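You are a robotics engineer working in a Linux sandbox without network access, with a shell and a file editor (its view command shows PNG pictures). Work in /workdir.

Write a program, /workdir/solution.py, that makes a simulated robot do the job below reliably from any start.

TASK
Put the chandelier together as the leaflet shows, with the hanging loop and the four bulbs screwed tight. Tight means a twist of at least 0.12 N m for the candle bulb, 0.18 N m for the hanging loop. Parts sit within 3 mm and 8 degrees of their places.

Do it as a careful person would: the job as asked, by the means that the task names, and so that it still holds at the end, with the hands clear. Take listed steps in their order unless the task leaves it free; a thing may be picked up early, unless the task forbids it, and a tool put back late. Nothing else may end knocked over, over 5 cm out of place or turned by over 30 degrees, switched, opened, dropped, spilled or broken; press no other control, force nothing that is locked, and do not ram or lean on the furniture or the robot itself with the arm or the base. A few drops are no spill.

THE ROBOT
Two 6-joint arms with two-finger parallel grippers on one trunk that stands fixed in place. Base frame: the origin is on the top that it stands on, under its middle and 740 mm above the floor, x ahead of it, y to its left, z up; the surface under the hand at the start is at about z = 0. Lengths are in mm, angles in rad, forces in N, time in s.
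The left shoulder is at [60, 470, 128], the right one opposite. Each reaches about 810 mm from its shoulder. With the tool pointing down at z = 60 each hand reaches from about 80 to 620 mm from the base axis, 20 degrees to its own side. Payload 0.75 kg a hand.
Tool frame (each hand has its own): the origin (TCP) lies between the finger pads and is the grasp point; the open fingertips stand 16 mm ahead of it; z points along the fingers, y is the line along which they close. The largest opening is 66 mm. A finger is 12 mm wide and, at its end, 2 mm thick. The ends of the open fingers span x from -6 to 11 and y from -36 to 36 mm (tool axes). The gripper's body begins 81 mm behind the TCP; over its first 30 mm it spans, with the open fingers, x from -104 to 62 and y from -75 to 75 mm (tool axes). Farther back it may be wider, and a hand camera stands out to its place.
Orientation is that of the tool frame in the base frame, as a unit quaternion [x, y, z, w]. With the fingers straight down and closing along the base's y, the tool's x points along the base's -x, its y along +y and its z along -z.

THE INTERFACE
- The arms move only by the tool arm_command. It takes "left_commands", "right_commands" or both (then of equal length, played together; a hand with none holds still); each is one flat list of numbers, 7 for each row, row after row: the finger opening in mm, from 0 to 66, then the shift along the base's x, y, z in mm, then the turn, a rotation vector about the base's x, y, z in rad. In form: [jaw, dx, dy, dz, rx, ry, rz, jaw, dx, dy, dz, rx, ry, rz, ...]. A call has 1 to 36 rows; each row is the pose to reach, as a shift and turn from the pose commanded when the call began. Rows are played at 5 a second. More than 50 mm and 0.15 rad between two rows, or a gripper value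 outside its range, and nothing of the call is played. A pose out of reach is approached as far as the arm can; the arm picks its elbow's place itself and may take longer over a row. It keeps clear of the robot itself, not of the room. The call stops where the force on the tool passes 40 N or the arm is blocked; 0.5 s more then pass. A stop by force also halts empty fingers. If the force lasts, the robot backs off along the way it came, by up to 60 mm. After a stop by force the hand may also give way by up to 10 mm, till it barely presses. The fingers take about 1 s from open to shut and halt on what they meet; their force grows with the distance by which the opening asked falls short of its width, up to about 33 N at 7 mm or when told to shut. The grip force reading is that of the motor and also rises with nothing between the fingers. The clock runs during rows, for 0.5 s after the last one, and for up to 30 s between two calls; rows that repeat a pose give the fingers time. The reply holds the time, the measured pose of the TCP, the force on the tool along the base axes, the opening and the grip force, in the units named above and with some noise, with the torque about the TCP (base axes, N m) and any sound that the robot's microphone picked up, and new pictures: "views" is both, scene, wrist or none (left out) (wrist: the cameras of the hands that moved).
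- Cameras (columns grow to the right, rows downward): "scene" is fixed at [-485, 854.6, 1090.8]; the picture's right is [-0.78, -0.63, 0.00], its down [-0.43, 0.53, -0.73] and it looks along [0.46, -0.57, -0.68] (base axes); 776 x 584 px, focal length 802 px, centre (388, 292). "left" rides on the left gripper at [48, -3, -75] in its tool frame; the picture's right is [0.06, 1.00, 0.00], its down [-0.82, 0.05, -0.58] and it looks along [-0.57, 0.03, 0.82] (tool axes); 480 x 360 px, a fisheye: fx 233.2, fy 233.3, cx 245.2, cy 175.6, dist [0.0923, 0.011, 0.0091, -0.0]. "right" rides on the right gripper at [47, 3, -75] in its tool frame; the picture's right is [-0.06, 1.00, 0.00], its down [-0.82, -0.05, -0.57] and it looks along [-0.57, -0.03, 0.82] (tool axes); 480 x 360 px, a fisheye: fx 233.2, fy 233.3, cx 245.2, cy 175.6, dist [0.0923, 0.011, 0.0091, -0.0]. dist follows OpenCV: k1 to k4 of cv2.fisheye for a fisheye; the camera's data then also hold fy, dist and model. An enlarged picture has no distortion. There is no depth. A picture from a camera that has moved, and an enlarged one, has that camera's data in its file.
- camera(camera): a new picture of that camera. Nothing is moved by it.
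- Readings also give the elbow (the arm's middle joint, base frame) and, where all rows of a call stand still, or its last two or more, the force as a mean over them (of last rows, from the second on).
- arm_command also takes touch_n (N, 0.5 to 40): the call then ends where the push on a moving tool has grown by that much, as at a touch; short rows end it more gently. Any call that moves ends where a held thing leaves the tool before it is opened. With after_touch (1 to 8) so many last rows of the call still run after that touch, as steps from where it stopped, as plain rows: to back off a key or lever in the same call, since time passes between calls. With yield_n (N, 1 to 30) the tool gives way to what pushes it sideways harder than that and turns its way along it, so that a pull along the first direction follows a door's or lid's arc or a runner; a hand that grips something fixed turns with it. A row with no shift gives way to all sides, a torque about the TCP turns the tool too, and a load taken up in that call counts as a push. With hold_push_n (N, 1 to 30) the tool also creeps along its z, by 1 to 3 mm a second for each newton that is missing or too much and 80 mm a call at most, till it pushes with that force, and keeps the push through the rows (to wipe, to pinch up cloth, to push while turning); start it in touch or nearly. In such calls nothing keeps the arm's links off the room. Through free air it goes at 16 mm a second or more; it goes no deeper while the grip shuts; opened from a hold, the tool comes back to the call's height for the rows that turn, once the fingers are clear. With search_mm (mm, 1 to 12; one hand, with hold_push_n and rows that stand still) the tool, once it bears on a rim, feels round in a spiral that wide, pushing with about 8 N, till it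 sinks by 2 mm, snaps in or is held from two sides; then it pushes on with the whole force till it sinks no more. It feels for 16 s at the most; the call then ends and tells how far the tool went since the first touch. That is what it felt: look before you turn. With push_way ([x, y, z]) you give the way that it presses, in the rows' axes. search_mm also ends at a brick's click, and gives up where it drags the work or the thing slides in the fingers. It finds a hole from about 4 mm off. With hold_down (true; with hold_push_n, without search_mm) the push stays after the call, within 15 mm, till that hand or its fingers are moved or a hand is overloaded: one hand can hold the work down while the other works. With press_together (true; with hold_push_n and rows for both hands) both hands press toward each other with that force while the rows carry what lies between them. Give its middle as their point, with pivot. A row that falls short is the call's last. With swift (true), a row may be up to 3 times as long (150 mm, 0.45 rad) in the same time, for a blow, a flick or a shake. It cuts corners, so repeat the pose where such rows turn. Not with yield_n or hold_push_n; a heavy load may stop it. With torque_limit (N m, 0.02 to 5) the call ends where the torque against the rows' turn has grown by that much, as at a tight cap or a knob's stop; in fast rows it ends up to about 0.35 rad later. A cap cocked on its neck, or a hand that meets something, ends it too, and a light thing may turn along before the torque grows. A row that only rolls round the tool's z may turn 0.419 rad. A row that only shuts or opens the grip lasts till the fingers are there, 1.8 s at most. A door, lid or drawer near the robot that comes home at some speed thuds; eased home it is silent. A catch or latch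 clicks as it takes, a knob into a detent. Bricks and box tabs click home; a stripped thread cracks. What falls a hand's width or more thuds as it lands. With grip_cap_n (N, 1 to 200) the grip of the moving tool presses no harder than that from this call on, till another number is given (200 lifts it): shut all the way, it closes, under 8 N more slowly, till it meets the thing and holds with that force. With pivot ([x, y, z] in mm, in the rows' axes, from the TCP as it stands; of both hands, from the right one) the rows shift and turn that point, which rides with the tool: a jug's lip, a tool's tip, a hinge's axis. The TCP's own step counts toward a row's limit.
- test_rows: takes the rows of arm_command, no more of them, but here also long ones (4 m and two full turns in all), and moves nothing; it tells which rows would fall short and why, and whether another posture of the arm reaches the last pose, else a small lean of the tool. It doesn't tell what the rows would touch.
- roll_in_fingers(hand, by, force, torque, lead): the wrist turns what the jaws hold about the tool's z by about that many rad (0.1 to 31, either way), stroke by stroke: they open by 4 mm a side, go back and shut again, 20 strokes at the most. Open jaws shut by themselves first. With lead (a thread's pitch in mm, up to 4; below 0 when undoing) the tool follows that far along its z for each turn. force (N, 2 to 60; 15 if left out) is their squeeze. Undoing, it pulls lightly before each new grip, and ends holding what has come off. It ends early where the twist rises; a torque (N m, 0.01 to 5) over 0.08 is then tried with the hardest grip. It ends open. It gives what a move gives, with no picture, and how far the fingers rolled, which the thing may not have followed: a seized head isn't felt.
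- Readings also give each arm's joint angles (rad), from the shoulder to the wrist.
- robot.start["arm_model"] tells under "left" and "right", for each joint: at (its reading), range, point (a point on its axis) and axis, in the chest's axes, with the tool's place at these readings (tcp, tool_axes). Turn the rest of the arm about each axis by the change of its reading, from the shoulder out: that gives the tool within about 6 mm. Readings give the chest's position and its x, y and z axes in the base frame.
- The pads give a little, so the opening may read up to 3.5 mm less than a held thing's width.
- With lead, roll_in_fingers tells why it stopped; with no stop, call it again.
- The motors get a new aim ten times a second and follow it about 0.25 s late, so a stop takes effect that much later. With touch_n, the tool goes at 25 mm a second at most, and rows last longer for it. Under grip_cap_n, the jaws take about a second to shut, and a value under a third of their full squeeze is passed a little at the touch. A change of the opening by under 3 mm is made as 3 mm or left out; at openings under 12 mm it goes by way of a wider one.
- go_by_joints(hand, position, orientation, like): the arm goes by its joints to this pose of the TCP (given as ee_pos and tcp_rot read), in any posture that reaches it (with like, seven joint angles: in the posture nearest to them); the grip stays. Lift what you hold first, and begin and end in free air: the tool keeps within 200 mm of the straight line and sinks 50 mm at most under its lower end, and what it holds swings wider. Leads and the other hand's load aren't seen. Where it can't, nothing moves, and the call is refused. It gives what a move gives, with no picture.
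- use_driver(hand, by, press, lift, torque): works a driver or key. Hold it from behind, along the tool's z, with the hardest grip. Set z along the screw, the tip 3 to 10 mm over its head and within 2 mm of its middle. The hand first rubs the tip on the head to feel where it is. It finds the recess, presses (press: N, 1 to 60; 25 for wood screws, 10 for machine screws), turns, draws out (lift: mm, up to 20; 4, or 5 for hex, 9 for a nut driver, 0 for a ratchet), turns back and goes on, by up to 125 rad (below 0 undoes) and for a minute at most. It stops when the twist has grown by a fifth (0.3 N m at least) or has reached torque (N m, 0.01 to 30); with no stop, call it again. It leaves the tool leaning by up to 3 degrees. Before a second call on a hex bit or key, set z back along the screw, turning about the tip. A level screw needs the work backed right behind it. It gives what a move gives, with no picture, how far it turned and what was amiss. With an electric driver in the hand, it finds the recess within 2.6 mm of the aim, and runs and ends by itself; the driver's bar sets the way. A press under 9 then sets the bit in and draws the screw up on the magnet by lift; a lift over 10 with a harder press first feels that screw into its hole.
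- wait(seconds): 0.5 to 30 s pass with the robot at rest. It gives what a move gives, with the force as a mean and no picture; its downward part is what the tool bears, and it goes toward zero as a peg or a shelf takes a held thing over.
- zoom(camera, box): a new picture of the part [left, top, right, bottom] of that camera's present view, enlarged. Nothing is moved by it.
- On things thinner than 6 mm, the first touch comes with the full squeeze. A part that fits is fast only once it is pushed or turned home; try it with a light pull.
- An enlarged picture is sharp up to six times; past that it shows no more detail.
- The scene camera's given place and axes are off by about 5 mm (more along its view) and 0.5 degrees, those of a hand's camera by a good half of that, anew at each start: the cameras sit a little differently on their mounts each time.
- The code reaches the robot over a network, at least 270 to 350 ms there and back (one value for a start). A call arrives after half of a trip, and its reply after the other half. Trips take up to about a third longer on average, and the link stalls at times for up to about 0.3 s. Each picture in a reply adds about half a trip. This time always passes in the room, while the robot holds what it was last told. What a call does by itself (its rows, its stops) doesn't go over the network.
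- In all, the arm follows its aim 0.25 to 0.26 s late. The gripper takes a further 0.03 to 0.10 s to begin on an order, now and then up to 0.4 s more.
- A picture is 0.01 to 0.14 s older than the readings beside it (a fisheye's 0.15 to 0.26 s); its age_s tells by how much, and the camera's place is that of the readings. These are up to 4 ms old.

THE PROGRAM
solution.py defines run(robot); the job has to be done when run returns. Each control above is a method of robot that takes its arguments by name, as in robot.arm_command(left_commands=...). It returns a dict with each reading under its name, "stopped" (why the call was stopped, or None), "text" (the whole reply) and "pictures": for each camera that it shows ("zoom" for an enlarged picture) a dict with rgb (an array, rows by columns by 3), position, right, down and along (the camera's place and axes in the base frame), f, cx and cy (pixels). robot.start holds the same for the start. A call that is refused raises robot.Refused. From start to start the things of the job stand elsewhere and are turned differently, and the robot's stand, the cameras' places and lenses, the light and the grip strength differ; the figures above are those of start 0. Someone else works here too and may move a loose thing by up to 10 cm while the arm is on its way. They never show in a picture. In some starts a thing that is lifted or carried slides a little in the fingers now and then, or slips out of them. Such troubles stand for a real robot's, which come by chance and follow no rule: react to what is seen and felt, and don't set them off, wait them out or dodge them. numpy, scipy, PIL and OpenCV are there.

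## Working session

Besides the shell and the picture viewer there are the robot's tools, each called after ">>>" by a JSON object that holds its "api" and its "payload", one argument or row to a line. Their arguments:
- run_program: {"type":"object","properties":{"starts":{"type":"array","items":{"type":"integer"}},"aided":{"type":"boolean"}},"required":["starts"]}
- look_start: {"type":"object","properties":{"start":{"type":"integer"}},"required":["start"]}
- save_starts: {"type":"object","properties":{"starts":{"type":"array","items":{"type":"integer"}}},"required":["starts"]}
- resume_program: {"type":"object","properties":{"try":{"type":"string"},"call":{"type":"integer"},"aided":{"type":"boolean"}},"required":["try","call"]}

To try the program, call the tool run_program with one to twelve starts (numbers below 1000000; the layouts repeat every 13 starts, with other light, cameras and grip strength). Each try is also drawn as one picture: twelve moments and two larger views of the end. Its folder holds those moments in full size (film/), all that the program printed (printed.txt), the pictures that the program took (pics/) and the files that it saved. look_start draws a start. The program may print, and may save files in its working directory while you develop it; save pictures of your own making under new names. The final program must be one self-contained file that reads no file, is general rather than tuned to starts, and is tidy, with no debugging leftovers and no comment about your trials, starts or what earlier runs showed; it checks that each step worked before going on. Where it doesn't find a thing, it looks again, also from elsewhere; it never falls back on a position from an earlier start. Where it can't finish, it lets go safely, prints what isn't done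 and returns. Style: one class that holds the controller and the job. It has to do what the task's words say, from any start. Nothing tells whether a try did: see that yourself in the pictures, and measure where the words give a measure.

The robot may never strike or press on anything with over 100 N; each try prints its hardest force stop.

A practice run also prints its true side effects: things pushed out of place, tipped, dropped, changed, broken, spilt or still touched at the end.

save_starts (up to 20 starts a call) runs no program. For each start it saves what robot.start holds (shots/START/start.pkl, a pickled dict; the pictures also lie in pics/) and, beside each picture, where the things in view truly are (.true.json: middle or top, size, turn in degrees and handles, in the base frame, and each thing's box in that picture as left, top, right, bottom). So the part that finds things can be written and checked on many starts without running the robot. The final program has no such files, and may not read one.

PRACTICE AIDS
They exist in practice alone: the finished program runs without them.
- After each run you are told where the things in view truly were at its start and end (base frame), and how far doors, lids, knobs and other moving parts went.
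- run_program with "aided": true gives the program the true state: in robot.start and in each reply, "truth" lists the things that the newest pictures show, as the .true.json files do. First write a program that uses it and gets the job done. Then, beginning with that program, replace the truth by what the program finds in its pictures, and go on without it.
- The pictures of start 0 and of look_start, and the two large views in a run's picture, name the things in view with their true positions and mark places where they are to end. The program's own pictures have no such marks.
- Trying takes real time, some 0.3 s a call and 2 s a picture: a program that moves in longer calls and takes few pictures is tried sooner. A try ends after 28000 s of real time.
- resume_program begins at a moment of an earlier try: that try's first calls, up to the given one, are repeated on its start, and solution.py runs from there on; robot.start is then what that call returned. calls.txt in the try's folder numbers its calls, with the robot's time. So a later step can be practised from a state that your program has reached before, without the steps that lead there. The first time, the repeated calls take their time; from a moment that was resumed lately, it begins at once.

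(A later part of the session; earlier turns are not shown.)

```bash
cd /workdir && sed -n 1,420p core.py
```

```text
"""Puts the chandelier together with two arms and their hand cameras.

Every picture is matched against models of the parts. One Kalman filter turns the matches into the
places of the parts, their places in the fingers, and the errors of the joints and camera mounts.
Poses are 4 x 4 matrices in the base frame; lengths are in mm and angles in rad.
"""
from itertools import islice
from types import SimpleNamespace as Record

import cv2
import numpy as np
from scipy.linalg import block_diag
from scipy.ndimage import maximum_filter1d
from scipy.spatial.transform import Rotation

UP = np.array([0.0, 0.0, 1.0])


# ---------------------------------------------------------------- Poses

def turn(vector):
    return Rotation.from_rotvec(vector).as_matrix()


def turn_vector(matrix):
    return Rotation.from_matrix(matrix).as_rotvec()


def unit(vectors):
    return vectors / np.linalg.norm(vectors, axis=-1, keepdims=True)


def pose(position=(0, 0, 0), axes=np.eye(3)):
    matrix = np.eye(4)
    matrix[:3, :3], matrix[:3, 3] = axes, position
    return matrix


def inverse(matrix):
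    return pose(-matrix[:3, 3] @ matrix[:3, :3], matrix[:3, :3].T)


def apply(matrix, points):
    return np.asarray(points) @ matrix[:3, :3].T + matrix[:3, 3]


def raised(matrix, height):
    return pose(height * UP) @ matrix


def drawn_back(tool, height):
    """The tool drawn back along its fingers till it has risen by this height."""
    return tool @ pose(height / tool[2, 2] * UP)


def nudged(matrix, twist):
    """The pose shifted by twist[:3] and turned about its own origin by twist[3:]."""
    return pose(matrix[:3, 3] + twist[:3], turn(twist[3:]) @ matrix[:3, :3])


def difference(a, b):
    """The twist that takes pose b to pose a."""
    return np.r_[a[:3, 3] - b[:3, 3], turn_vector(a[:3, :3] @ b[:3, :3].T)]


def line(start, goal, step, swing=0.1):
    """Evenly spaced poses from start to goal, the start left out."""
    twist = difference(goal, start)
    count = int(max(np.linalg.norm(twist[:3]) / step, np.linalg.norm(twist[3:]) / swing)) + 1
    return [nudged(start, twist * (k + 1) / count) for k in range(count)]


def carry(lever):
    """Maps the twist of a point to that of another point on the same body, 'lever' away."""
    matrix = np.eye(6)
    matrix[:3, 3:] = np.cross(np.eye(3), lever).T
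    return matrix


def hand_axes(heading, lean):
    """Tool axes with the camera facing 'heading' and the fingers leaning that way from straight down."""
    return turn(heading * UP) @ turn([0, -lean, 0]) @ np.diag([-1.0, 1.0, -1.0])


def alignment(heading, other):
    """From 1 for two headings along one line down to a quarter for those that cross well."""
    return max(np.cos(heading - other) ** 2, 0.25)


def forward(arm, joints):
    """The tool's pose at these joint angles, its Jacobian and a point on each joint's axis."""
    link, axes, points = np.eye(4), [], []
    for point, axis, rotation in zip(arm.points, arm.axes, turn(arm.axes * (joints - arm.at)[:, None])):
        axes.append(link[:3, :3] @ axis)
        points.append(apply(link, point))
        link = link @ pose(point - rotation @ point, rotation)
    tool, axes, points = link @ arm.home, np.array(axes), np.array(points)
    return tool, np.vstack([np.cross(axes, tool[:3, 3] - points).T, axes.T]), points


def solve(arm, tool, joints):
    """The joint angles for this pose of the tool, in the posture nearest to the given ones."""
    weights = np.array([1, 1, 1, 200, 200, 200])
    for _ in range(40):
        reached, jacobian, _ = forward(arm, joints)
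        miss, jacobian = weights * difference(tool, reached), weights[:, None] * jacobian
        if np.linalg.norm(miss) < 0.01:
            break
        step = np.linalg.solve(jacobian.T @ jacobian + 4 * np.eye(6), jacobian.T @ miss)
        joints = joints + step * min(1, 0.4 / np.abs(step).max())
    return joints


# ---------------------------------------------------------------- Shapes

def turned(material, section, place=np.eye(4)):
    """A piece that is round about its z. The section is a loop of (radius, height, sharp edge)."""
    section = np.array(section, float)
    corners, sharp = section[:, :2], section[:, 2] > 0
    sides = np.roll(corners, -1, axis=0) - corners
    normals = unit(sides[:, ::-1] * [1, -1])
    before = np.roll(normals, 1, axis=0)
    outward = (before + normals) / (1 + (before * normals).sum(1, keepdims=True))
    middle = (corners[:, 1].min() + corners[:, 1].max()) / 2
    around = np.arange(8) * np.pi / 4
    rims = [(corners[:, 0].max() * np.cos(a), corners[:, 0].max() * np.sin(a), z)
            for a in around for z in (corners[:, 1].min(), corners[:, 1].max())]
    return Record(material=material, place=place, rims=np.array(rims), corners=corners, sharp=sharp, sides=sides, normals=normals,
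                  core=corners - 0.15 * outward * np.where(corners[:, :1] > 0, 1, [0, 1]), middle=middle * UP,
                  size=np.linalg.norm(corners - [0, middle], axis=1).max())


def hides(piece, points, eye):
    """Which of the points the piece hides from the eye, all in the piece's own axes."""
    way = eye - points
    (r, z), (dr, dz) = piece.core.T, (np.roll(piece.core, -1, axis=0) - piece.core).T
    dz = np.where(np.abs(dz) < 1e-3, 1e-3, dz)
    rise = np.where(np.abs(way[:, 2:]) < 1e-2, 1e-2, way[:, 2:])
    slant = way[:, :2] / rise
    level = points[:, None, :2] + slant[:, None] * (z - points[:, 2:])[..., None]
    drift = slant[:, None] * dz[:, None]
    a = (drift ** 2).sum(-1) - dr ** 2 + 1e-12
    b = (level * drift).sum(-1) - r * dr
    square = b ** 2 - a * ((level ** 2).sum(-1) - r ** 2)
    hidden = np.zeros(len(points), bool)
    for sign in (-1, 1):
        share = (sign * np.sqrt(np.maximum(square, 0)) - b) / a
        ahead = (z + share * dz - points[:, 2:]) / rise
        hidden |= ((square > 0) & (share >= 0) & (share <= 1) & (ahead > 0) & (ahead < 1)).any(1)
    return hidden


def outline(piece, eye, spacing):
    """The edges that the eye sees, in the piece's own axes: points, their outward normals square
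    to the line of sight, and whether the background lies beyond them."""
    distance, heading = np.hypot(eye[0], eye[1]), np.arctan2(eye[1], eye[0])
    lean = distance * piece.normals[:, 0]
    offset = (piece.normals * (piece.corners - [0, eye[2]])).sum(1)
    rows = []
    for i, (r, z) in enumerate(piece.corners):
        if r > 0:
            count = int(np.clip(2 * np.pi * r / spacing, 12, 120))
            angle = (np.arange(count) + 0.5) * 2 * np.pi / count
            faces = [lean[k] * np.cos(angle) > offset[k] for k in (i - 1, i)]
            convex = piece.sides[i - 1] @ piece.normals[i] > 0
            angle = angle[(faces[0] != faces[1]) & convex | faces[0] & faces[1] & piece.sharp[i]]
            rim = [r, z, *(piece.normals[i - 1] + piece.normals[i]), 0, 1, 0]
            rows += [[a, *rim] for a in angle]
        if lean[i] > abs(offset[i]):
            count = int(np.linalg.norm(piece.sides[i]) / spacing + 0.5)
            angle, flank = np.arccos(offset[i] / lean[i]), [*piece.normals[i], piece.sides[i, 0], 0, piece.sides[i, 1]]
            rows += [[a, *(piece.corners[i] + (k + 0.5) / count * piece.sides[i]), *flank]
                     for k in range(count) for a in (-angle, angle)]
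    angle, r, z, out_r, out_z, way_r, way_around, way_z = np.reshape(rows, (-1, 8)).T[..., None]
    radial = np.hstack([np.cos(angle + heading), np.sin(angle + heading), 0 * angle])
    points = r * radial + z * UP
    normals = unit(np.cross(points - eye, way_r * radial + way_around * np.cross(UP, radial) + way_z * UP))
    normals *= np.where((normals * (out_r * radial + out_z * UP)).sum(1, keepdims=True) < 0, -1, 1)
    seen = ~hides(piece, points, eye)
    points, normals = points[seen], normals[seen]
    return points, normals, ~hides(piece, eye + 3 * (points + 0.6 * normals - eye), eye)


ROD, POSTS = pose(), [pose((88.39 * x, 88.39 * y, 0)) for x, y in ((1, 1), (-1, 1), (-1, -1), (1, -1))]
SHOULDER, POST_TOP, ROD_TOP = 42.0, 113.0, 150.7
HUB = turned("brass", [(0, 0, 0), (27, 0, 0), (33.3, 10, 1), (33.3, 25.5, 1), (19, 36, 0), (20, 36, 1),
                       (20, SHOULDER, 1), (0, SHOULDER, 0)])
POST = [(0, SHOULDER, 0), (9.5, SHOULDER, 1), (9.5, POST_TOP - 1, 0), (8.5, POST_TOP, 0), (7.2, POST_TOP, 0),
        (6.2, POST_TOP - 1, 1), (6.2, POST_TOP - 15, 0), (0, POST_TOP - 15, 0)]
FLANGE = [(0, SHOULDER - 3, 0), (16, SHOULDER - 3, 1), (16, SHOULDER, 1), (0, SHOULDER, 0)]
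RING = [(16 + 3.45 * np.cos(a), 3.45 * np.sin(a), 0) for a in np.arange(12) * np.pi / 6]
PIECES = {
    "frame": [HUB, *[turned("black", POST, place) for place in POSTS],
              *[turned("brass", FLANGE, place) for place in POSTS],
              turned(None, [(0, SHOULDER, 0), (5, SHOULDER, 0), (5, 138, 0), (0, 138, 0)]),
              turned("brass", [(0, 138, 0), (5, 138, 1), (5, ROD_TOP - 1.5, 1), (3.9, ROD_TOP, 1), (0, ROD_TOP, 0)])],
    "vase": [turned("teal", [(5.5, 0, 0), (18, 0, 0), (24.3, 8, 0), (27.2, 16, 0), (27.1, 26, 0), (24.4, 38, 0),
                             (18.7, 52, 0), (13, 68, 1), (6.5, 68, 1), (5.5, 67, 1)])],
    "bead": [turned("brown", [(5.5, 0, 0), (11, 0, 0), (15.9, 5, 0), (17.3, 11, 0), (17.3, 17, 0), (15.9, 23, 0),
                              (11, 28, 1), (6.6, 28, 1), (5.5, 26.9, 1)])],
    "loop": [turned("brass", [(0, 0, 0), (13.4, 0, 1), (13.4, 15, 1), (8, 20, 1), (0, 20, 0)]),
             turned("brass", RING, pose((0, 0, 36), turn([np.pi / 2, 0, 0])))],
    "dish": [turned("brass", [(10.2, 0, 0), (21.5, 0, 1), (29, 7.5, 1), (29, 17, 1), (27.8, 17, 0), (27.8, 8.5, 1),
                              (21, 2.3, 1), (10.2, 2.3, 0)])],
    "collar": [turned("black", [(10.1, 0, 0), (15, 0, 0), (16.2, 2.3, 0), (16.2, 13.7, 0), (15, 16, 1), (11, 16, 1),
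                                (10.1, 15.1, 1)])],
    "sleeve": [turned("cream", [(10.6, 0, 0), (13, 0, 1), (13, 50, 1), (10.6, 50, 1)])],
    "bulb": [turned("white", [(0, 13.5, 0), (8.8, 13.5, 1), (10.6, 21.4, 0), (14.9, 31.4, 0), (16.8, 36.4, 0),
                              (17.5, 43.4, 0), (16.3, 59.4, 0), (10.8, 73.4, 0), (4.6, 86.3, 0), (2.5, 88, 0), (0, 88, 0)]),
             turned("white", [(0, 0, 0), (3, 0, 0), (5.65, 2.5, 0), (5.65, 13.5, 0), (0, 13.5, 0)])],
}
COUNTS = {"bulb": 4, "vase": 1, "dish": 4, "loop": 1, "bead": 1, "collar": 4, "sleeve": 4}
IN_RACK = 6.0

# How each kind is held: its width, the height on it that is gripped, where that lies in the tool's axes,
# the force, and how far above its seat it is let go. The collar's keeps the fingertips out of the dish.
GRIPS = {
    "vase": Record(width=54.4, height=23, point=(2, 0, 10), force=25, drop=1),
    "bead": Record(width=34.6, height=14, point=(2, 0, 7), force=25, drop=1),
    "loop": Record(width=26.8, height=10, point=(0.5, 0, 10.5), force=30, drop=-1),
    "dish": Record(width=58.0, height=12, point=(2, 0, 7.5), force=22, drop=1),
    "collar": Record(width=32.4, height=10, point=(2, 0, 9.5), force=25, drop=10),
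    "sleeve": Record(width=26.0, height=34, point=(2, 0, 4), force=15, drop=1),
    "bulb": Record(width=35.0, height=45, point=(0.5, 0, 4), force=22, drop=-1),
    "post": Record(width=19.0, height=90, point=(2, 0, 4), force=20, drop=0),
}

# The threads: the height of the part when it is screwed home, the pitch, and in N m the rise of the twist
# that ends a stroke and the twist that the part is then given, well over the 0.18 and 0.12 asked for.
THREADS = {"loop": Record(home=138.2, pitch=1.5, stop=0.25, twist=0.34),
           "bulb": Record(home=99.0, pitch=2.54, stop=0.17, twist=0.22)}

# The leaflet's steps: the kind of part, the rod or post, the height where it enters, the height where it rests.
STEPS = ([(kind, ROD, ROD_TOP, rest) for kind, rest in (("vase", 42), ("bead", 110), ("loop", 145.7))]
         + [(kind, post, POST_TOP, rest) for kind, rest in (("dish", 42.3), ("collar", 45), ("sleeve", 61), ("bulb", 106.3))
            for post in POSTS])

# How each kind lies when it has fallen over, and the tilt from which it still falls back onto its foot.
FALLEN = {"vase": Record(tilt=1.9, safe=0.35), "bead": Record(tilt=np.pi / 2, safe=0.4),
          "loop": Record(tilt=1.8, safe=0.45), "dish": Record(tilt=np.pi, safe=1.5),
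          "collar": Record(tilt=np.pi / 2, safe=0.6), "sleeve": Record(tilt=np.pi / 2, safe=0.25),
          "bulb": Record(tilt=1.35, safe=0)}
LEAFLET = Record(width=420.0, length=297.0, slope=np.radians(50))

# A cone around a finger, from its tip backward, for when the other hand's camera sees it.
FINGER_CONE = turned(None, [(0, 0, 0), (6, 0, 0), (26, 76, 0), (0, 76, 0)])

# The outline of a finger as its camera sees it, in the tool's axes, with y counted from its face.
FINGER = np.array([(12.8, 18, -14), (7.2, 3.2, 16), (7.2, 0, 16), (-2.25, 0, 16), (-21.1, 5.4, -34)])


def underside(kind, place):
    """The height of the lowest point of a part at this pose."""
    rows = [(place @ piece.place)[2] for piece in PIECES[kind]]
    return min(z + (piece.corners @ [-np.hypot(x, y), up]).min() for piece, (x, y, up, z) in zip(PIECES[kind], rows))


def resting(kind, fallen=False, heading=0.0):
    """The pose of a loose part that stands or lies with its middle above the origin."""
    place = pose(axes=turn(heading * UP) @ turn([FALLEN[kind].tilt * fallen, 0, 0])) @ pose(-PIECES[kind][0].middle)
    return raised(place, IN_RACK * (kind == "bulb" and not fallen) - underside(kind, place))


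def finger_outline(side, opening):
    return (FINGER + [0, opening / 2, 0]) * [1, side, 1]


def behind_fingers(points, eye, opening):
    """Which of the points a finger hides from the eye, all in the tool's axes."""
    rays, hidden = unit(points - eye), np.zeros(len(points), bool)
    for side in (-1, 1):
        corners = finger_outline(side, opening) - eye
        borders = side * unit(np.cross(corners[[1, 3, 4]], corners[[0, 2, 3]]))
        hidden |= (rays @ borders.T > -0.012).all(1) & (side * points[:, 1] > opening / 2 - 3)
    return hidden


# ---------------------------------------------------------------- Pictures

CELL = 2.0
TABLE = np.mgrid[-90:520:CELL, -600:600:CELL, 0:1][..., 0].transpose(1, 2, 0)


def above(value, limit, width):
    """A soft threshold that goes from 0 to 1 within 'width' on either side of the limit."""
    return np.clip(0.5 + (value - limit) / (2 * width), 0, 1)


def lens(data):
    """The lens of a picture, with the camera's pose as the robot reads it."""
    axes = Rotation.from_matrix(np.column_stack([data["right"], data["down"], data["along"]])).as_matrix()
    return Record(pose=pose(data["position"], axes), size=np.array(data["rgb"].shape[1::-1]),
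                  focal=np.array([data["f"], data.get("fy", data["f"])], float),
                  centre=np.array([data["cx"], data["cy"]]) - 0.5,
                  bend=np.r_[data["dist"][::-1], 1] if data.get("model") == "fisheye" else None)


def project(picture, points):
    local = (np.asarray(points, float) - picture.pose[:3, 3]) @ picture.pose[:3, :3]
    if picture.bend is None:
        return local[..., :2] / np.maximum(local[..., 2:], 1e-3) * picture.focal + picture.centre
    off = np.maximum(np.linalg.norm(local[..., :2], axis=-1, keepdims=True), 1e-9)
    angle = np.arctan2(off, local[..., 2:])
    bent = angle * np.polyval(picture.bend, np.minimum(angle, 1.4) ** 2)
    return local[..., :2] / off * bent * picture.focal + picture.centre


def ground(picture, pixels, height=0.0):
    """Where the rays of these pixels meet a level plane."""
    flat = (np.asarray(pixels, float) - picture.centre) / picture.focal
    if picture.bend is not None:
        bent = angle = np.maximum(np.linalg.norm(flat, axis=-1, keepdims=True), 1e-9)
        for _ in range(8):
            angle = bent / np.polyval(picture.bend, angle ** 2)
        flat = flat / bent * np.tan(angle)
    rays = np.concatenate([flat, np.ones_like(flat[..., :1])], -1) @ picture.pose[:3, :3].T
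    return picture.pose[:3, 3] + rays * (height - picture.pose[2, 3]) / np.minimum(rays[..., 2:], -1e-3)


def inside(picture, pixels, margin=4):
    return ((pixels >= margin) & (pixels <= picture.size - 1 - margin)).all(-1)


def sample(image, pixels):
    flat = np.asarray(pixels, np.float32).reshape(-1, 2)
    block = np.resize(flat, (len(flat) // 1024 + 1, 1024, 2))
    values = cv2.remap(image, block, None, cv2.INTER_LINEAR, borderMode=cv2.BORDER_REPLICATE)
    return values.reshape(-1, *image.shape[2:])[:len(flat)].reshape(*pixels.shape[:-1], *image.shape[2:])


def sort_colours(picture, rgb, wood):
    """Gives the picture a map of each material. Colours are taken relative to the table's wood,
    which is looked for near the colour it had before; that colour is returned."""
    rgb = np.asarray(rgb, np.float32)
    picture.tones = np.sqrt(cv2.GaussianBlur(rgb, (0, 0), 0.7) + 8) * 16
    across, down = (cv2.Sobel(picture.tones, cv2.CV_32F, *order, scale=1 / 8) for order in ((1, 0), (0, 1)))
    slopes = (across + 1j * down) ** 2
    picture.grain = slopes.sum(2) / (np.abs(slopes).sum(2) + 25)
    logs = np.log(cv2.GaussianBlur(rgb, (0, 0), 0.9) + 12)
    colour = np.dstack([logs[..., 0] - logs[..., 1], logs[..., 1] - logs[..., 2], logs[..., 1]])
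    grid = np.mgrid[2:picture.size[0]:6, 2:picture.size[1]:6].reshape(2, -1).T
    x, y, _ = ground(picture, grid).T
    samples = colour[grid[:, 1], grid[:, 0]][(x > -60) & (x < 480) & (np.abs(y) < 560)]
    wood, widths = (np.array([0.19, 0.33, 5.0]), (0.12, 0.07, 0.04)) if wood is None else (wood, (0.06, 0.04))
    for width in widths:
        alike = (np.abs(samples - wood) < [width, 2 * width, 0.7]).all(1)
        if alike.sum() > 200:
            wood = np.median(samples[alike], axis=0)
    red, yellow, light = np.moveaxis(colour - wood.astype(np.float32), -1, 0)
    pure_red, pure_yellow = red + 0.11 * light, yellow + 0.35 * light
    lit, pale = above(light, -1.15, 0.2), above(-pure_red, 0.04, 0.02) * above(red, -0.24, 0.04)
    picture.materials = {
        "black": above(-light, 0.95, 0.3) * above(-yellow, -0.8, 0.2),
        "brass": above(pure_yellow, 0.3, 0.18) * lit * above(0.06 * yellow - red, -0.17, 0.04),
        "cream": pale * lit * above(pure_yellow, -0.15, 0.05),
        "white": pale * above(light, -0.5, 0.2) * above(-pure_yellow, 0.09, 0.04),
        "teal": above(-red, 0.17, 0.08) * above(yellow - 0.3 * red, -0.36, 0.06) * above(-light, -0.05, 0.15),
        "brown": (above(pure_red - 0.04 * yellow, 0.07, 0.03) * above(light, -1.45, 0.2)
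                  * above(-pure_yellow, -0.65, 0.2)),
    }
    return wood


def edge_points(picture, material, points, normals, outer):
    """Edge points with their pixels, their normals in the picture, and their 'gain': how many
    pixels each moves along that normal for a millimetre along each base axis."""
    pixels = project(picture, points)
    slopes = np.stack([project(picture, points + 0.05 * axis) - pixels for axis in np.eye(3)], 1) / 0.05
    across = np.linalg.solve(slopes.transpose(0, 2, 1) @ slopes + 1e-9 * np.eye(2),
                             slopes.transpose(0, 2, 1) @ normals[..., None])[..., 0]
    scale = 1 / np.maximum(np.linalg.norm(across, axis=1, keepdims=True), 1e-9)
    return Record(material=material, points=points, pixels=pixels, normals=across * scale,
                  gains=normals * scale, outer=outer)


def piece_edges(picture, piece, place, hidden=None, spacing=2.5):
    """The edges of a piece at this place. Those for which hidden(points) holds are left out."""
    eye = apply(inverse(place), picture.pose[:3, 3])
    spacing *= np.linalg.norm(eye - piece.middle) / picture.focal[0]
    points, normals, outer = outline(piece, eye, spacing)
    points, normals = apply(place, points), normals @ place[:3, :3].T
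    seen = np.ones(len(points), bool) if hidden is None else inside(picture, project(picture, points)) & ~hidden(points)
    return edge_points(picture, piece.material, points[seen], normals[seen], outer[seen])


def finger_edges(picture, tool, side, opening):
    corners, points, normals = apply(tool, finger_outline(side, opening)), [], []
    for start, count in ((0, 14), (2, 6), (3, 14)):
        way = corners[start + 1] - corners[start]
        points.append(corners[start] + (np.arange(count)[:, None] + 0.8) / (count + 0.6) * way)
        normals.append(side * unit(np.cross(points[-1] - picture.pose[:3, 3], way)))
    points, normals = np.vstack(points), np.vstack(normals)
    seen = inside(picture, project(picture, points))
    return edge_points(picture, "black", points[seen], normals[seen], np.ones(seen.sum(), bool))


def across_edges(image, edges, reach):
    """The image along each edge's normal, pixel by pixel, smoothed along the edge."""
    line = edges.pixels[:, None] + np.arange(-reach, reach + 1)[:, None] * edges.normals[:, None]
    aside = edges.normals[:, None, ::-1] * [1.2, -1.2]
    return sum(sample(image, line + k * aside) for k in (-1, 0, 1)) / 3


def measure(picture, edges, reach):
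    """Looks for the edges up to 'reach' pixels from where they are expected. Gives the share of the
    outline that was found, and the normal equations for a twist about the edges' middle."""
    span, rows = int(reach * 1.42) + 4, np.arange(len(edges.pixels))
    tones = across_edges(picture.tones, edges, span + 1)
    slope = np.linalg.norm(tones[:, 2:] - tones[:, :-2], axis=-1) / 2
    material = across_edges(picture.materials[edges.material], edges, span + 3)
    within, beyond = np.maximum(material[:, 1:-5], material[:, 2:-4]), (material[:, 5:-1] + material[:, 6:]) / 2
    deeper = maximum_filter1d(material, 7, axis=1, origin=3)[:, 2:-4]
    likeness = np.where(edges.outer[:, None], np.clip(np.maximum(within, 0.6 * deeper) - beyond, 0, 1),
                        0.6 * np.maximum(within, beyond))
    evidence = slope / (slope + 4) * (0.2 + 0.8 * likeness)

    steps = np.arange(-reach, reach + 0.1, 0.5 if reach < 4 else 1)
    shifts = np.stack(np.meshgrid(steps, steps), -1).reshape(-1, 2)
    part, whole = np.modf(shifts @ edges.normals.T + span)
    scores = (evidence[rows, whole.astype(int)] * (1 - part) + evidence[rows, whole.astype(int) + 1] * part).mean(1)
```

```bash
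cd /workdir && sed -n 420,880p core.py
```

```text
    scores = (evidence[rows, whole.astype(int)] * (1 - part) + evidence[rows, whole.astype(int) + 1] * part).mean(1)
    shift = shifts[np.argmax(scores * (1 - 0.15 * (shifts ** 2).sum(1) / reach ** 2))]

    before, here, after = slope[:, :-2], slope[:, 1:-1], slope[:, 2:]
    offsets = np.arange(1 - span, span) + np.clip((after - before) / np.maximum(4 * here - 2 * (before + after), 1e-6),
                                                  -0.5, 0.5)
    merit = np.where((here > before) & (here >= after), evidence[:, 1:-1], 0)
    merit = merit * np.exp(-0.35 * (offsets - (edges.normals @ shift)[:, None]) ** 2)
    offsets, merit = offsets[rows, merit.argmax(1)], merit.max(1)
    trust = np.clip((merit - 0.08) / 0.4, 0, 1) * np.where(edges.outer, 1, 0.4)
    for _ in range(3):
        weights = trust / (1 + ((offsets - edges.normals @ shift) / 0.7) ** 2)
        weighted = edges.normals.T * weights
        shift = np.linalg.solve(weighted @ edges.normals + 0.1 * np.eye(2), weighted @ offsets + 0.1 * shift)
    found = (np.abs(offsets - edges.normals @ shift) < 1.2) & (merit > 0.25)

    # All edges of a piece share errors: of its model, and of how far its colour bleeds outward.
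    middle = edges.points.mean(0)
    pixel = np.linalg.norm(middle - picture.pose[:3, 3]) / picture.focal[0]
    shared = np.diag(np.r_[[0.05 + 0.12 * pixel] * 3, [0.012] * 3, 0.25 + 0.08 / pixel] ** 2)
    design = np.column_stack([edges.gains, np.cross(edges.points - middle, edges.gains), edges.outer])
    weighted = design.T * weights / 0.5 ** 2
    discount = np.linalg.inv(np.eye(7) + weighted @ design @ shared)
    return Record(share=np.average(found, weights=1 + edges.outer), middle=middle, shift=shift,
                  matrix=(discount @ weighted @ design)[:6, :6], vector=(discount @ weighted @ offsets)[:6])


def share_found(fits):
    """The share of a body's outline that these fits of its pieces found close to where it was expected."""
    counts = np.array([fit.edges.outer.sum() for fit in fits])
    return counts @ [fit.share * (np.abs(fit.shift).max() < 2.5) for fit in fits] / max(counts.sum(), 1)


def overall(shares):
    """One share for several pictures. The best of them counts most."""
    return (np.mean(shares, axis=0) + np.max(shares, axis=0)) / 2


def presence(picture, piece, stance, tile=60):
    """For each pixel, how well colour and edges fit the piece with its middle there, standing in
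    this stance. It is NaN where the picture cannot tell."""
    layers = picture.materials[piece.material], picture.grain.real, picture.grain.imag
    middle, scores = apply(stance, piece.middle), np.full(picture.size[::-1], np.nan, np.float32)
    for left, top in np.mgrid[:picture.size[0]:tile, :picture.size[1]:tile].reshape(2, -1).T:
        pixel = np.array([left, top]) + tile // 2
        spot = ground(picture, pixel, middle[2])
        distance = np.linalg.norm(spot - picture.pose[:3, 3])
        if not 2.5 * piece.size < distance < 2.5 * picture.focal[0]:
            continue
        half = int(1.5 * piece.size * picture.focal[0] / distance) + 10
        first, last = np.maximum([top - half, left - half], 0), np.array([top, left]) + tile + half
        window = np.s_[first[0]:last[0], first[1]:last[1]]
        scores[top:top + tile, left:left + tile] = 0
        if (layers[0][window] > 0.4).sum() < 12:
            continue
        edges = piece_edges(picture, piece, pose(spot - middle) @ stance, spacing=1.5)
        kernels = np.zeros((3, 2 * half + 1, 2 * half + 1), np.float32)
        depth = max(1.5, 1.5 * picture.focal[0] / distance)
        weights = np.where(edges.outer, 1, 0.6)
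        grain = (edges.normals @ [1, 1j]) ** 2 * weights / weights.sum()
        inward = edges.outer / edges.outer.sum()
        for layer, offset, values in ((0, -depth, inward), (0, depth, -inward), (1, 0, grain.real), (2, 0, grain.imag)):
            cells = np.round(edges.pixels - pixel + offset * edges.normals).clip(-half, half).astype(int) + half
            np.add.at(kernels[layer], (cells[:, 1], cells[:, 0]), values)
        colour, *sides = (cv2.filter2D(layer[window], -1, kernel, borderType=cv2.BORDER_CONSTANT)
                          for layer, kernel in zip(layers, kernels))
        patch = np.maximum(sum(sides), 0) * (0.3 + np.maximum(colour, 0))
        scores[top:top + tile, left:left + tile] = patch[top - first[0]:, left - first[1]:][:tile, :tile]
    return scores


def on_table(picture, image, height):
    """The image's values for the points at this height above the table; NaN where they are out of sight."""
    points, to_tool = TABLE + height * UP, picture.mount @ inverse(picture.pose)
    pixels = project(picture, points)
    hidden = behind_fingers(apply(to_tool, points.reshape(-1, 3)), picture.mount[:3, 3], picture.opening)
    return np.where(inside(picture, pixels, 12) & ~hidden.reshape(TABLE.shape[:2]), sample(image, pixels), np.nan)


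def fused(maps):
    """The mean of maps of the table, held down where few of them have a value."""
    total = sum(cv2.dilate(np.nan_to_num(scores), np.ones((3, 3))) * np.isfinite(scores) for scores in maps)
    return total / (np.isfinite(maps).sum(0) + 0.7)


def best_pose(headings, scores_for):
    """The best score on the maps of the table that scores_for(heading) gives, and the pose there."""
    best = (0, None)
    for heading in headings:
        scores = scores_for(heading)
        if scores.max() > best[0]:
            best = scores.max(), pose(TABLE.reshape(-1, 3)[scores.argmax()], turn(heading * UP))
    return best


def find_frame(picture):
    """The score and pose of the frame that best explains the picture's hub and posts."""
    maps = [np.nan_to_num(on_table(picture, presence(picture, piece, np.eye(4)), piece.middle[2]))
            for piece in PIECES["frame"][:2]]
    hub, post = [(scores + 2 * cv2.dilate(scores, np.ones((7, 7)))) / 3 for scores in maps]

    def scores_for(heading):
        shifts = [np.round(-turn(heading * UP)[:2] @ place[:3, 3] / CELL).astype(int) for place in POSTS]
        return (2 * hub + sum(np.roll(post, shift, axis=(0, 1)) for shift in shifts)) / 6

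    return best_pose(np.radians(np.arange(-45, 45, 2)), scores_for)


def find_leaflet(pictures):
    """The score and pose of the middle of the leaflet's foot, with x pointing away from the reader."""
    white = fused([on_table(picture, picture.materials["white"], 0) for picture in pictures]).astype(np.float32)
    cells = np.mgrid[-130:131, -130:131].transpose(1, 2, 0) * CELL

    def scores_for(heading):
        behind, aside = np.moveaxis(cells @ turn(heading * UP)[:2, :2], -1, 0)
        depth = np.minimum(behind, LEAFLET.width / 2 - np.abs(aside))
        kernel = np.sign(depth) * (np.abs(depth) < 15) * (behind < 60)
        return cv2.filter2D(white, -1, kernel / (kernel > 0).sum(), borderType=cv2.BORDER_CONSTANT) * (TABLE[..., 0] > 200)

    return best_pose(np.radians(np.arange(-40, 41, 2)), scores_for)
# ---------------------------------------------------------------- The robot

OPEN, SCREW_OPENING = 66.0, 54.0
STROKE = 4.0
TIP_CLEARANCE, HAND_CLEARANCE = 2.5, 12.0
REACH = 580.0
HEADINGS = np.radians(np.arange(0, 360, 10))
WANDER = 0.002
SLACK = np.array([5.0, 8.0, 7.0, 1.5, 1.5, 3.0]) / 1000
SCATTER = np.array([2.5, 4.0, 3.5, 2.0, 2.0, 2.5]) / 1000
LEANS = (0.0, 0.15, 0.3, 0.4, 0.5, 0.6, -0.2, -0.35, -0.5)

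# Views of the frame (distance, swing, lean) and of an arm's half of the table (x, y, swing, lean).
FRAME_VIEWS = [(400, 0, 0.3), (330, 0.8, 0.25), (300, -0.7, 0.1), (360, -0.3, 0.4), (340, 0.4, 0.1), (430, 0.3, 0.45)]
TABLE_VIEWS = [(90, 220, -0.9, -0.1), (130, 330, -1.2, -0.3), (330, 420, -0.2, -0.1), (290, 300, 0, -0.1),
               (300, 200, 0.9, 0.15)]
PART_VIEWS = [(distance, swing, lean) for distance, lean in ((220, 0.2), (220, -0.15), (310, -0.15))
              for swing in (-0.9, 0.9, 0)]
SIDE_VIEWS = [(distance, swing, lean) for distance in (250, 320, 400) for swing in np.linspace(-1.6, 1.6, 17)
              for lean in (0.2, 0.5, 0.8)]

# Balls (x, y, z, radius) that fill the hand, in the tool's axes; a finger's y counts from its face.
FINGER_BALLS = np.array([(0, 1.5, 13.5, 2.5), (5, 1.5, 13.5, 2.5), (-3, 3.5, 3, 4), (7, 3.5, 3, 4), (-6, 6, -10, 6),
                         (9, 6, -10, 6), (-9, 10, -30, 10), (12, 10, -30, 10), (-13, 14, -57, 15), (16, 14, -57, 15)])
HAND_BALLS = np.array([*[(x, y, -97, 17) for x in (-15, 15) for y in (-60, -30, 0, 30, 60)], (47, 0, -88, 17),
                       (-80, 0, -108, 28), (-50, 0, -120, 25), (0, 0, -130, 38), (0, 0, -170, 35), (0, 0, -200, 35)])

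# Upright cylinders (x, y, radius, bottom, top) around the robot's leaning mast, and (radius, top) of an arm's foot.
MAST = [(0, 0, 47, -50, 60), (-8, 0, 40, 60, 140), (-35, 0, 28, 140, 230), (-65, 0, 28, 230, 330), (-95, 0, 28, 330, 430)]
FOOT = [(100, 22), (62, 160)]


def bottom(tool, balls):
    """The height of the lowest point of these balls of a hand."""
    return (apply(tool, balls[:, :3])[:, 2] - balls[:, 3]).min()


class Setback(Exception):
    """A step did not work."""


class DeadEnd(Exception):
    """The job cannot be finished."""


class Assembler:
    """The controller and the job."""

    def __init__(self, robot):
        self.robot = robot
        self.spread = np.zeros((0, 0))
        self.bodies = []
        self.arms = [self.new_arm(name) for name in ("left", "right")]
        self.frame = self.new_body("frame")
        self.parts = [self.new_body(kind) for kind, count in COUNTS.items() for _ in range(count)]
        self.loop = next(part for part in self.parts if part.kind == "loop")
        self.fixtures = MAST + [(*arm.points[1, :2], radius, -50, top) for arm in self.arms for radius, top in FOOT]
        self.leaflet, self.holes = None, []
        self.seats = [Record(kind=kind, parent=self.frame, place=place, entry=entry, rest=rest,
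                             part=None, done=False, attempts=0) for kind, place, entry, rest in STEPS]
        self.read(robot.start)

    def other(self, arm):
        return self.arms[arm is self.arms[0]]

    # ------------------------------------------------------------ What is known, and how well

    def new_slot(self, deviations):
        slot = slice(len(self.spread), len(self.spread) + len(deviations))
        self.spread = np.pad(self.spread, (0, len(deviations)))
        self.spread[slot, slot] = np.diag(np.square(deviations))
        return slot

    def new_body(self, kind, parent=None, place=None, deviations=(0,) * 6):
        """A rigid thing. Its pose is relative to its parent, and None while it is not found."""
        self.bodies.append(Record(kind=kind, parent=parent, pose=place, slot=self.new_slot(deviations),
                                  seen=0, last=None, tried=[], puts=0))
        return self.bodies[-1]

    def new_arm(self, name):
        """An arm. Its errors are six lasting joint offsets, six passing ones, and its foot's shift."""
        start, used = self.robot.start, [0, 1, 3, 4, 5, 6]
        model, chest = start["arm_model"][name], np.array(start["chest position"])
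        arm = Record(kind="hand", name=name, used=used, at=np.array(model["at"])[used],
                     limits=np.array(model["range"])[used], points=np.array(model["point"])[used] + chest,
                     axes=unit(np.array(model["axis"])[used]),
                     home=pose(model["tcp"] + chest, Rotation.from_matrix(np.transpose(model["tool_axes"])).as_matrix()),
                     errors=np.zeros(15), slot=self.new_slot([0.035] * 6 + [WANDER] * 6 + [3] * 3),
                     order=OPEN, load=None, wood=None, slack=SLACK.copy(), lag=np.r_[np.zeros(12), 0.02, 0.02],
                     lag_spread=np.diag(np.r_[3, 3, 6, [0.015] * 3, 2 * SCATTER, 0.01, 0.01] ** 2))
        arm.aim, arm.joints, arm.joints_seen = arm.home, arm.at, arm.at
        self.learn_lag(arm, arm.at)
        arm.lens = lens(start["pictures"][name])
        arm.mount = inverse(arm.home) @ arm.lens.pose
        arm.camera = self.new_body("camera", arm, arm.mount, [3] * 3 + [0.006] * 3)
        return arm

    def read(self, reply):
        for arm in self.arms:
            joints = np.array(reply[arm.name + "_joint angles"])[arm.used]
            tool, jacobian, _ = forward(arm, joints)
            lever = jacobian[:3]
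            arm.joints = joints + lever.T @ np.linalg.solve(lever @ lever.T + 300 ** 2 * np.eye(3),
                                                            reply[arm.name + "_ee_pos"] - tool[:3, 3])
            arm.opening = reply[arm.name + "_gripper_width"]
        return reply

    def locate(self, body):
        """A body's pose in the base frame, and the twist that each entry of the state gives it."""
        change = np.zeros((6, len(self.spread)))
        if body is None:
            return np.eye(4), change
        if body.kind == "hand":
            tool, jacobian, _ = forward(body, body.joints + body.errors[:6] + body.errors[6:12])
            change[:, body.slot] = np.hstack([jacobian, jacobian, np.eye(6, 3)])
            return pose(body.errors[12:]) @ tool, change
        parent, parent_change = self.locate(body.parent)
        place = parent @ body.pose
        change[:, body.slot] = np.kron(np.eye(2), parent[:3, :3])
        return place, change + carry(place[:3, 3] - parent[:3, 3]) @ parent_change

    def where(self, body):
        return self.locate(body)[0]

    def known(self):
        return [body for body in [self.frame, *self.parts] if body.pose is not None]

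    def correct(self, step):
        for arm in self.arms:
            arm.errors = arm.errors + step[arm.slot]
        for body in self.bodies:
            if body.pose is not None:
                body.pose = nudged(body.pose, step[body.slot])

    def doubt(self, body, deviations):
        self.spread[body.slot, body.slot] += np.diag(np.square(deviations))

    def assume(self, body, parent, place, deviations):
        """Puts a body at a pose relative to a parent and forgets what was known of it."""
        body.parent, body.pose = parent, place
        self.spread[body.slot], self.spread[:, body.slot] = 0, 0
        self.doubt(body, deviations)

    def let_errors_wander(self, arm):
        """The passing errors of the joints fade as the arm moves, and new ones take their place."""
        moved, arm.joints_seen = np.abs(arm.joints - arm.joints_seen), arm.joints
        kept = np.exp(-moved.max() / 1.5) * (1 - 0.03 * np.minimum(moved / 0.002, 1))
        index = np.arange(6, 12) + arm.slot.start
        arm.errors[6:12] *= kept
        self.spread[index] *= kept[:, None]
        self.spread[:, index] *= kept
        self.spread[index, index] += (1 - kept ** 2) * WANDER ** 2

    # ------------------------------------------------------------ Seeing

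    def take_picture(self, arm, target=None, radius=None):
        """A picture from this hand; with a target, an enlarged one of that radius around it."""
        if target is None:
            data = self.robot.camera(camera=arm.name)["pictures"][arm.name]
        else:
            view = arm.lens
            view.pose = self.where(arm.camera)
            half = np.clip(radius * view.focal[0] / np.linalg.norm(target - view.pose[:3, 3]), 45, 175)
            middle = np.clip(project(view, target), half, view.size - half)
            data = self.robot.zoom(camera=arm.name, box=[int(v) for v in (*middle - half, *middle + half)])
            data = data["pictures"]["zoom"]
        picture = lens(data)
        arm.joints = solve(arm, picture.pose @ inverse(arm.mount), arm.joints)
        for hand in self.arms:
            self.let_errors_wander(hand)
        picture.arm, picture.joints, picture.opening, picture.maps = arm, arm.joints, arm.opening, {}
        picture.pose, picture.mount = self.where(arm.camera), arm.camera.pose
        arm.wood = sort_colours(picture, data["rgb"], arm.wood)
        return picture

    def hidden(self, picture, pieces, own, points):
        """Which of the points are hidden by the fingers, or by a piece other than their own."""
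        arm, eye = picture.arm, picture.pose[:3, 3]
        to_tool = arm.camera.pose @ inverse(picture.pose)
        hidden, rays = behind_fingers(apply(to_tool, points), apply(to_tool, eye), arm.opening), unit(points - eye)
        for entry in pieces:
            if entry is not own:
                near = ~hidden & (np.linalg.norm(np.cross(rays, entry.middle - eye), axis=1) < entry.piece.size)
                if near.any():
                    hidden[near] = hides(entry.piece, apply(entry.back, points[near]), apply(entry.back, eye))
        return hidden

    def pieces_in_view(self, picture):
        other, pieces = self.other(picture.arm), []
        fingers = [Record(**{**vars(FINGER_CONE), "place": pose((2.5, side * (other.opening / 2 + 2), 17),
                                                                turn([np.pi + 0.2 * side, 0, 0]))}) for side in (-1, 1)]
        for body in [*self.known(), other]:
            whole, change = self.locate(body)
            for piece in PIECES.get(body.kind, fingers):
                place = whole @ piece.place
                middle = apply(place, piece.middle)
                depth = (middle - picture.pose[:3, 3]) @ picture.pose[:3, 2]
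                if depth > 10 and inside(picture, project(picture, middle), -piece.size * picture.focal[0] / depth):
                    pieces.append(Record(body=body, piece=piece, place=place, back=inverse(place), middle=middle,
                                         origin=whole[:3, 3], change=change))
        return pieces

    def observe(self, picture, spread, reach):
        """Measures each piece that should be in the picture, as far around as its place is in doubt."""
        arm = picture.arm
        arm.joints = picture.joints
        picture.pose, camera_change = self.locate(arm.camera)
        eye, pieces = picture.pose[:3, 3], self.pieces_in_view(picture)
        wanted = [(entry.body, entry.origin, entry.change,
                   piece_edges(picture, entry.piece, entry.place, lambda p: self.hidden(picture, pieces, entry, p)))
                  for entry in pieces if entry.piece.material]
        if arm.load is None:
            tool, change = self.locate(arm)
            wanted += [(arm, tool[:3, 3], change, finger_edges(picture, tool, side, arm.opening)) for side in (-1, 1)]
        fits = []
        for body, origin, change, edges in wanted:
            if edges.outer.sum() >= 8:
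                middle = edges.points.mean(0)
                link = carry(middle - origin) @ change - carry(middle - eye) @ camera_change
                doubt = np.sqrt(((edges.gains @ link[:3] @ spread @ link[:3].T) * edges.gains).sum(1).max())
                fit = measure(picture, edges, int(np.clip(3 * doubt + 1, 2, reach)))
                fit.body, fit.picture, fit.link, fit.edges = body, picture, link, edges
                fits.append(fit)
        return fits

    def weigh(self, fits, moved):
        """The step of the state that best agrees with the fits, leaving odd ones aside, and the
        spread after it. 'moved' is how far the state has already gone for this picture."""
        step = np.zeros(len(moved))
        for tolerance in (600, 150, 40, 10):
            matrix, vector = np.zeros_like(self.spread), np.zeros(len(moved))
            for fit in fits:
                rest = fit.vector - fit.matrix @ fit.link @ step
                weight = 1.0
                if step.any():
                    weight = 1 / (1 + rest @ np.linalg.solve(fit.matrix + 1e-6 * np.eye(6), rest) / tolerance)
                matrix += weight * fit.link.T @ fit.matrix @ fit.link
                vector += weight * fit.link.T @ fit.vector
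            spread = np.linalg.solve(np.eye(len(moved)) + self.spread @ matrix, self.spread)
            step = spread @ (vector + matrix @ moved) - moved
        return step, (spread + spread.T) / 2

    def match(self, pictures, guess=None, reach=24):
        """Corrects the state by pictures of one moment, and notes for each body how well it was seen.
        A guess (body, pose) tells where in the first picture the search is to begin."""
        moved, spread = np.zeros(len(self.spread)), self.spread
        if guess:
            (place, change), (camera, camera_change) = self.locate(guess[0]), self.locate(pictures[0].arm.camera)
            matrix = np.diag([1, 1, 0.1, 100, 100, 2000])
            fit = Record(matrix=matrix, vector=matrix @ difference(guess[1], place),
                         link=change - carry(place[:3, 3] - camera[:3, 3]) @ camera_change)
            moved = self.weigh([fit], moved)[0]
            self.correct(moved)
        for turn_number in range(7):
            fits = [fit for picture in pictures for fit in
                    self.observe(picture, spread + self.spread * 0.1 ** turn_number, max(3, reach >> turn_number))]
            step, spread = self.weigh([fit for fit in fits if fit.share > 0.3], moved)
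            self.correct(step)
            moved += step
            if turn_number and all(np.abs(fit.edges.gains @ fit.link[:3] @ step).max() < 0.5 for fit in fits):
                break
        self.spread = spread
        for picture in pictures:
            picture.pose = self.where(picture.arm.camera)
        for body in self.known():
            body.seen = overall([share_found([fit for fit in fits if fit.body is body and fit.picture is picture])
                                 for picture in pictures])
        return fits

    def ranked(self, pictures, pieces, places, reach):
        """A body's possible poses, first those at which the pictures show these pieces of it best."""
        return sorted(places, key=lambda place: -sum(
            measure(picture, piece_edges(picture, piece, place @ piece.place), reach).share ** 2
            for picture in pictures for piece in pieces))

    def fit_ring(self, pictures, place, angles):
        """The loop's pose, turned by that one of these angles at which the pictures show its ring best."""
        return self.ranked(pictures, PIECES["loop"][1:], [place @ pose(axes=turn(angle * UP)) for angle in angles], 4)[0]

    def snapshot(self):
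        return self.spread.copy(), [arm.errors.copy() for arm in self.arms], [(body.pose, body.seen) for body in self.bodies]

    def restore(self, snapshot):
        self.spread = snapshot[0].copy()
        for arm, errors in zip(self.arms, snapshot[1]):
            arm.errors = errors.copy()
        for body, entry in zip(self.bodies, snapshot[2]):
            body.pose, body.seen = entry

    def try_out(self, pictures, part, guesses):
        """Matches pictures for each guess (pose, deviations) at how a part lies. Gives how well
        the part was seen and the state for each, and leaves the state as it was."""
        before, results = self.snapshot(), []
        for place, deviations in guesses:
            self.assume(part, part.parent, place, deviations)
            self.match(pictures)
            results.append((part.seen, self.snapshot()))
            self.restore(before)
        return results

    def match_load(self, pictures, part):
        """Matches pictures of a load. If it is not seen well it may have slid or tilted in the
        fingers, so the likeliest such poses are tried too."""
        before, held = self.snapshot(), part.pose
        self.match(pictures)
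        if part.seen > 0.7:
            return
        results = [(max(part.seen + 0.1, 0.35), self.snapshot())]
        tool, pivot = self.where(part.parent), pose(apply(held, GRIPS[part.kind].height * UP))
        places = [tool @ pivot @ pose(slide * UP, turn([0, tilt, 0])) @ inverse(pivot) @ held
                  for tilt in np.linspace(-0.5, 0.5, 11) for slide in (-4, 0, 4, 8)]
        guesses = [(inverse(tool) @ place, [2.5, 0.6, 2.5, 0.02, 0.06, 0.1 * (part.kind == "loop")])
                   for place in self.ranked(pictures, PIECES[part.kind][:1], places, 14)[:3]]
        self.restore(before)
        self.restore(max(results + self.try_out(pictures, part, guesses), key=lambda entry: entry[0])[1])

    def look(self, arm):
        """Takes a picture and corrects the state by it."""
        picture = self.take_picture(arm)
        self.match([picture])
        return picture

    def look_closely(self, arms, target, bodies, radius=65):
        """Looks at a point with each of these hands. Tells whether all the bodies were seen."""
        pictures, loop = [self.take_picture(arm, target, radius) for arm in arms], self.loop
        if loop.pose is not None and np.linalg.norm(self.where(loop)[:3, 3] - target) < 0.6 * radius:
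            doubt = np.sqrt(self.spread[loop.slot, loop.slot][5, 5])
            if doubt > 0.06:
                place = self.fit_ring(pictures, self.where(loop), np.linspace(-4, 4, 25) * min(doubt, 0.4))
                loop.pose = inverse(self.where(loop.parent)) @ place
        if bodies[0] is arms[0].load:
            self.match_load(pictures, bodies[0])
        else:
            self.match(pictures)
        return all(body.seen > 0.3 for body in bodies)
    # ------------------------------------------------------------ Moving

    def readings_for(self, arm, tool, near):
        """What the joints will read when the tool truly has this pose."""
        errors = arm.errors[:6] + arm.errors[6:12]
        return solve(arm, pose(-arm.errors[12:]) @ tool, near + errors) - errors
```

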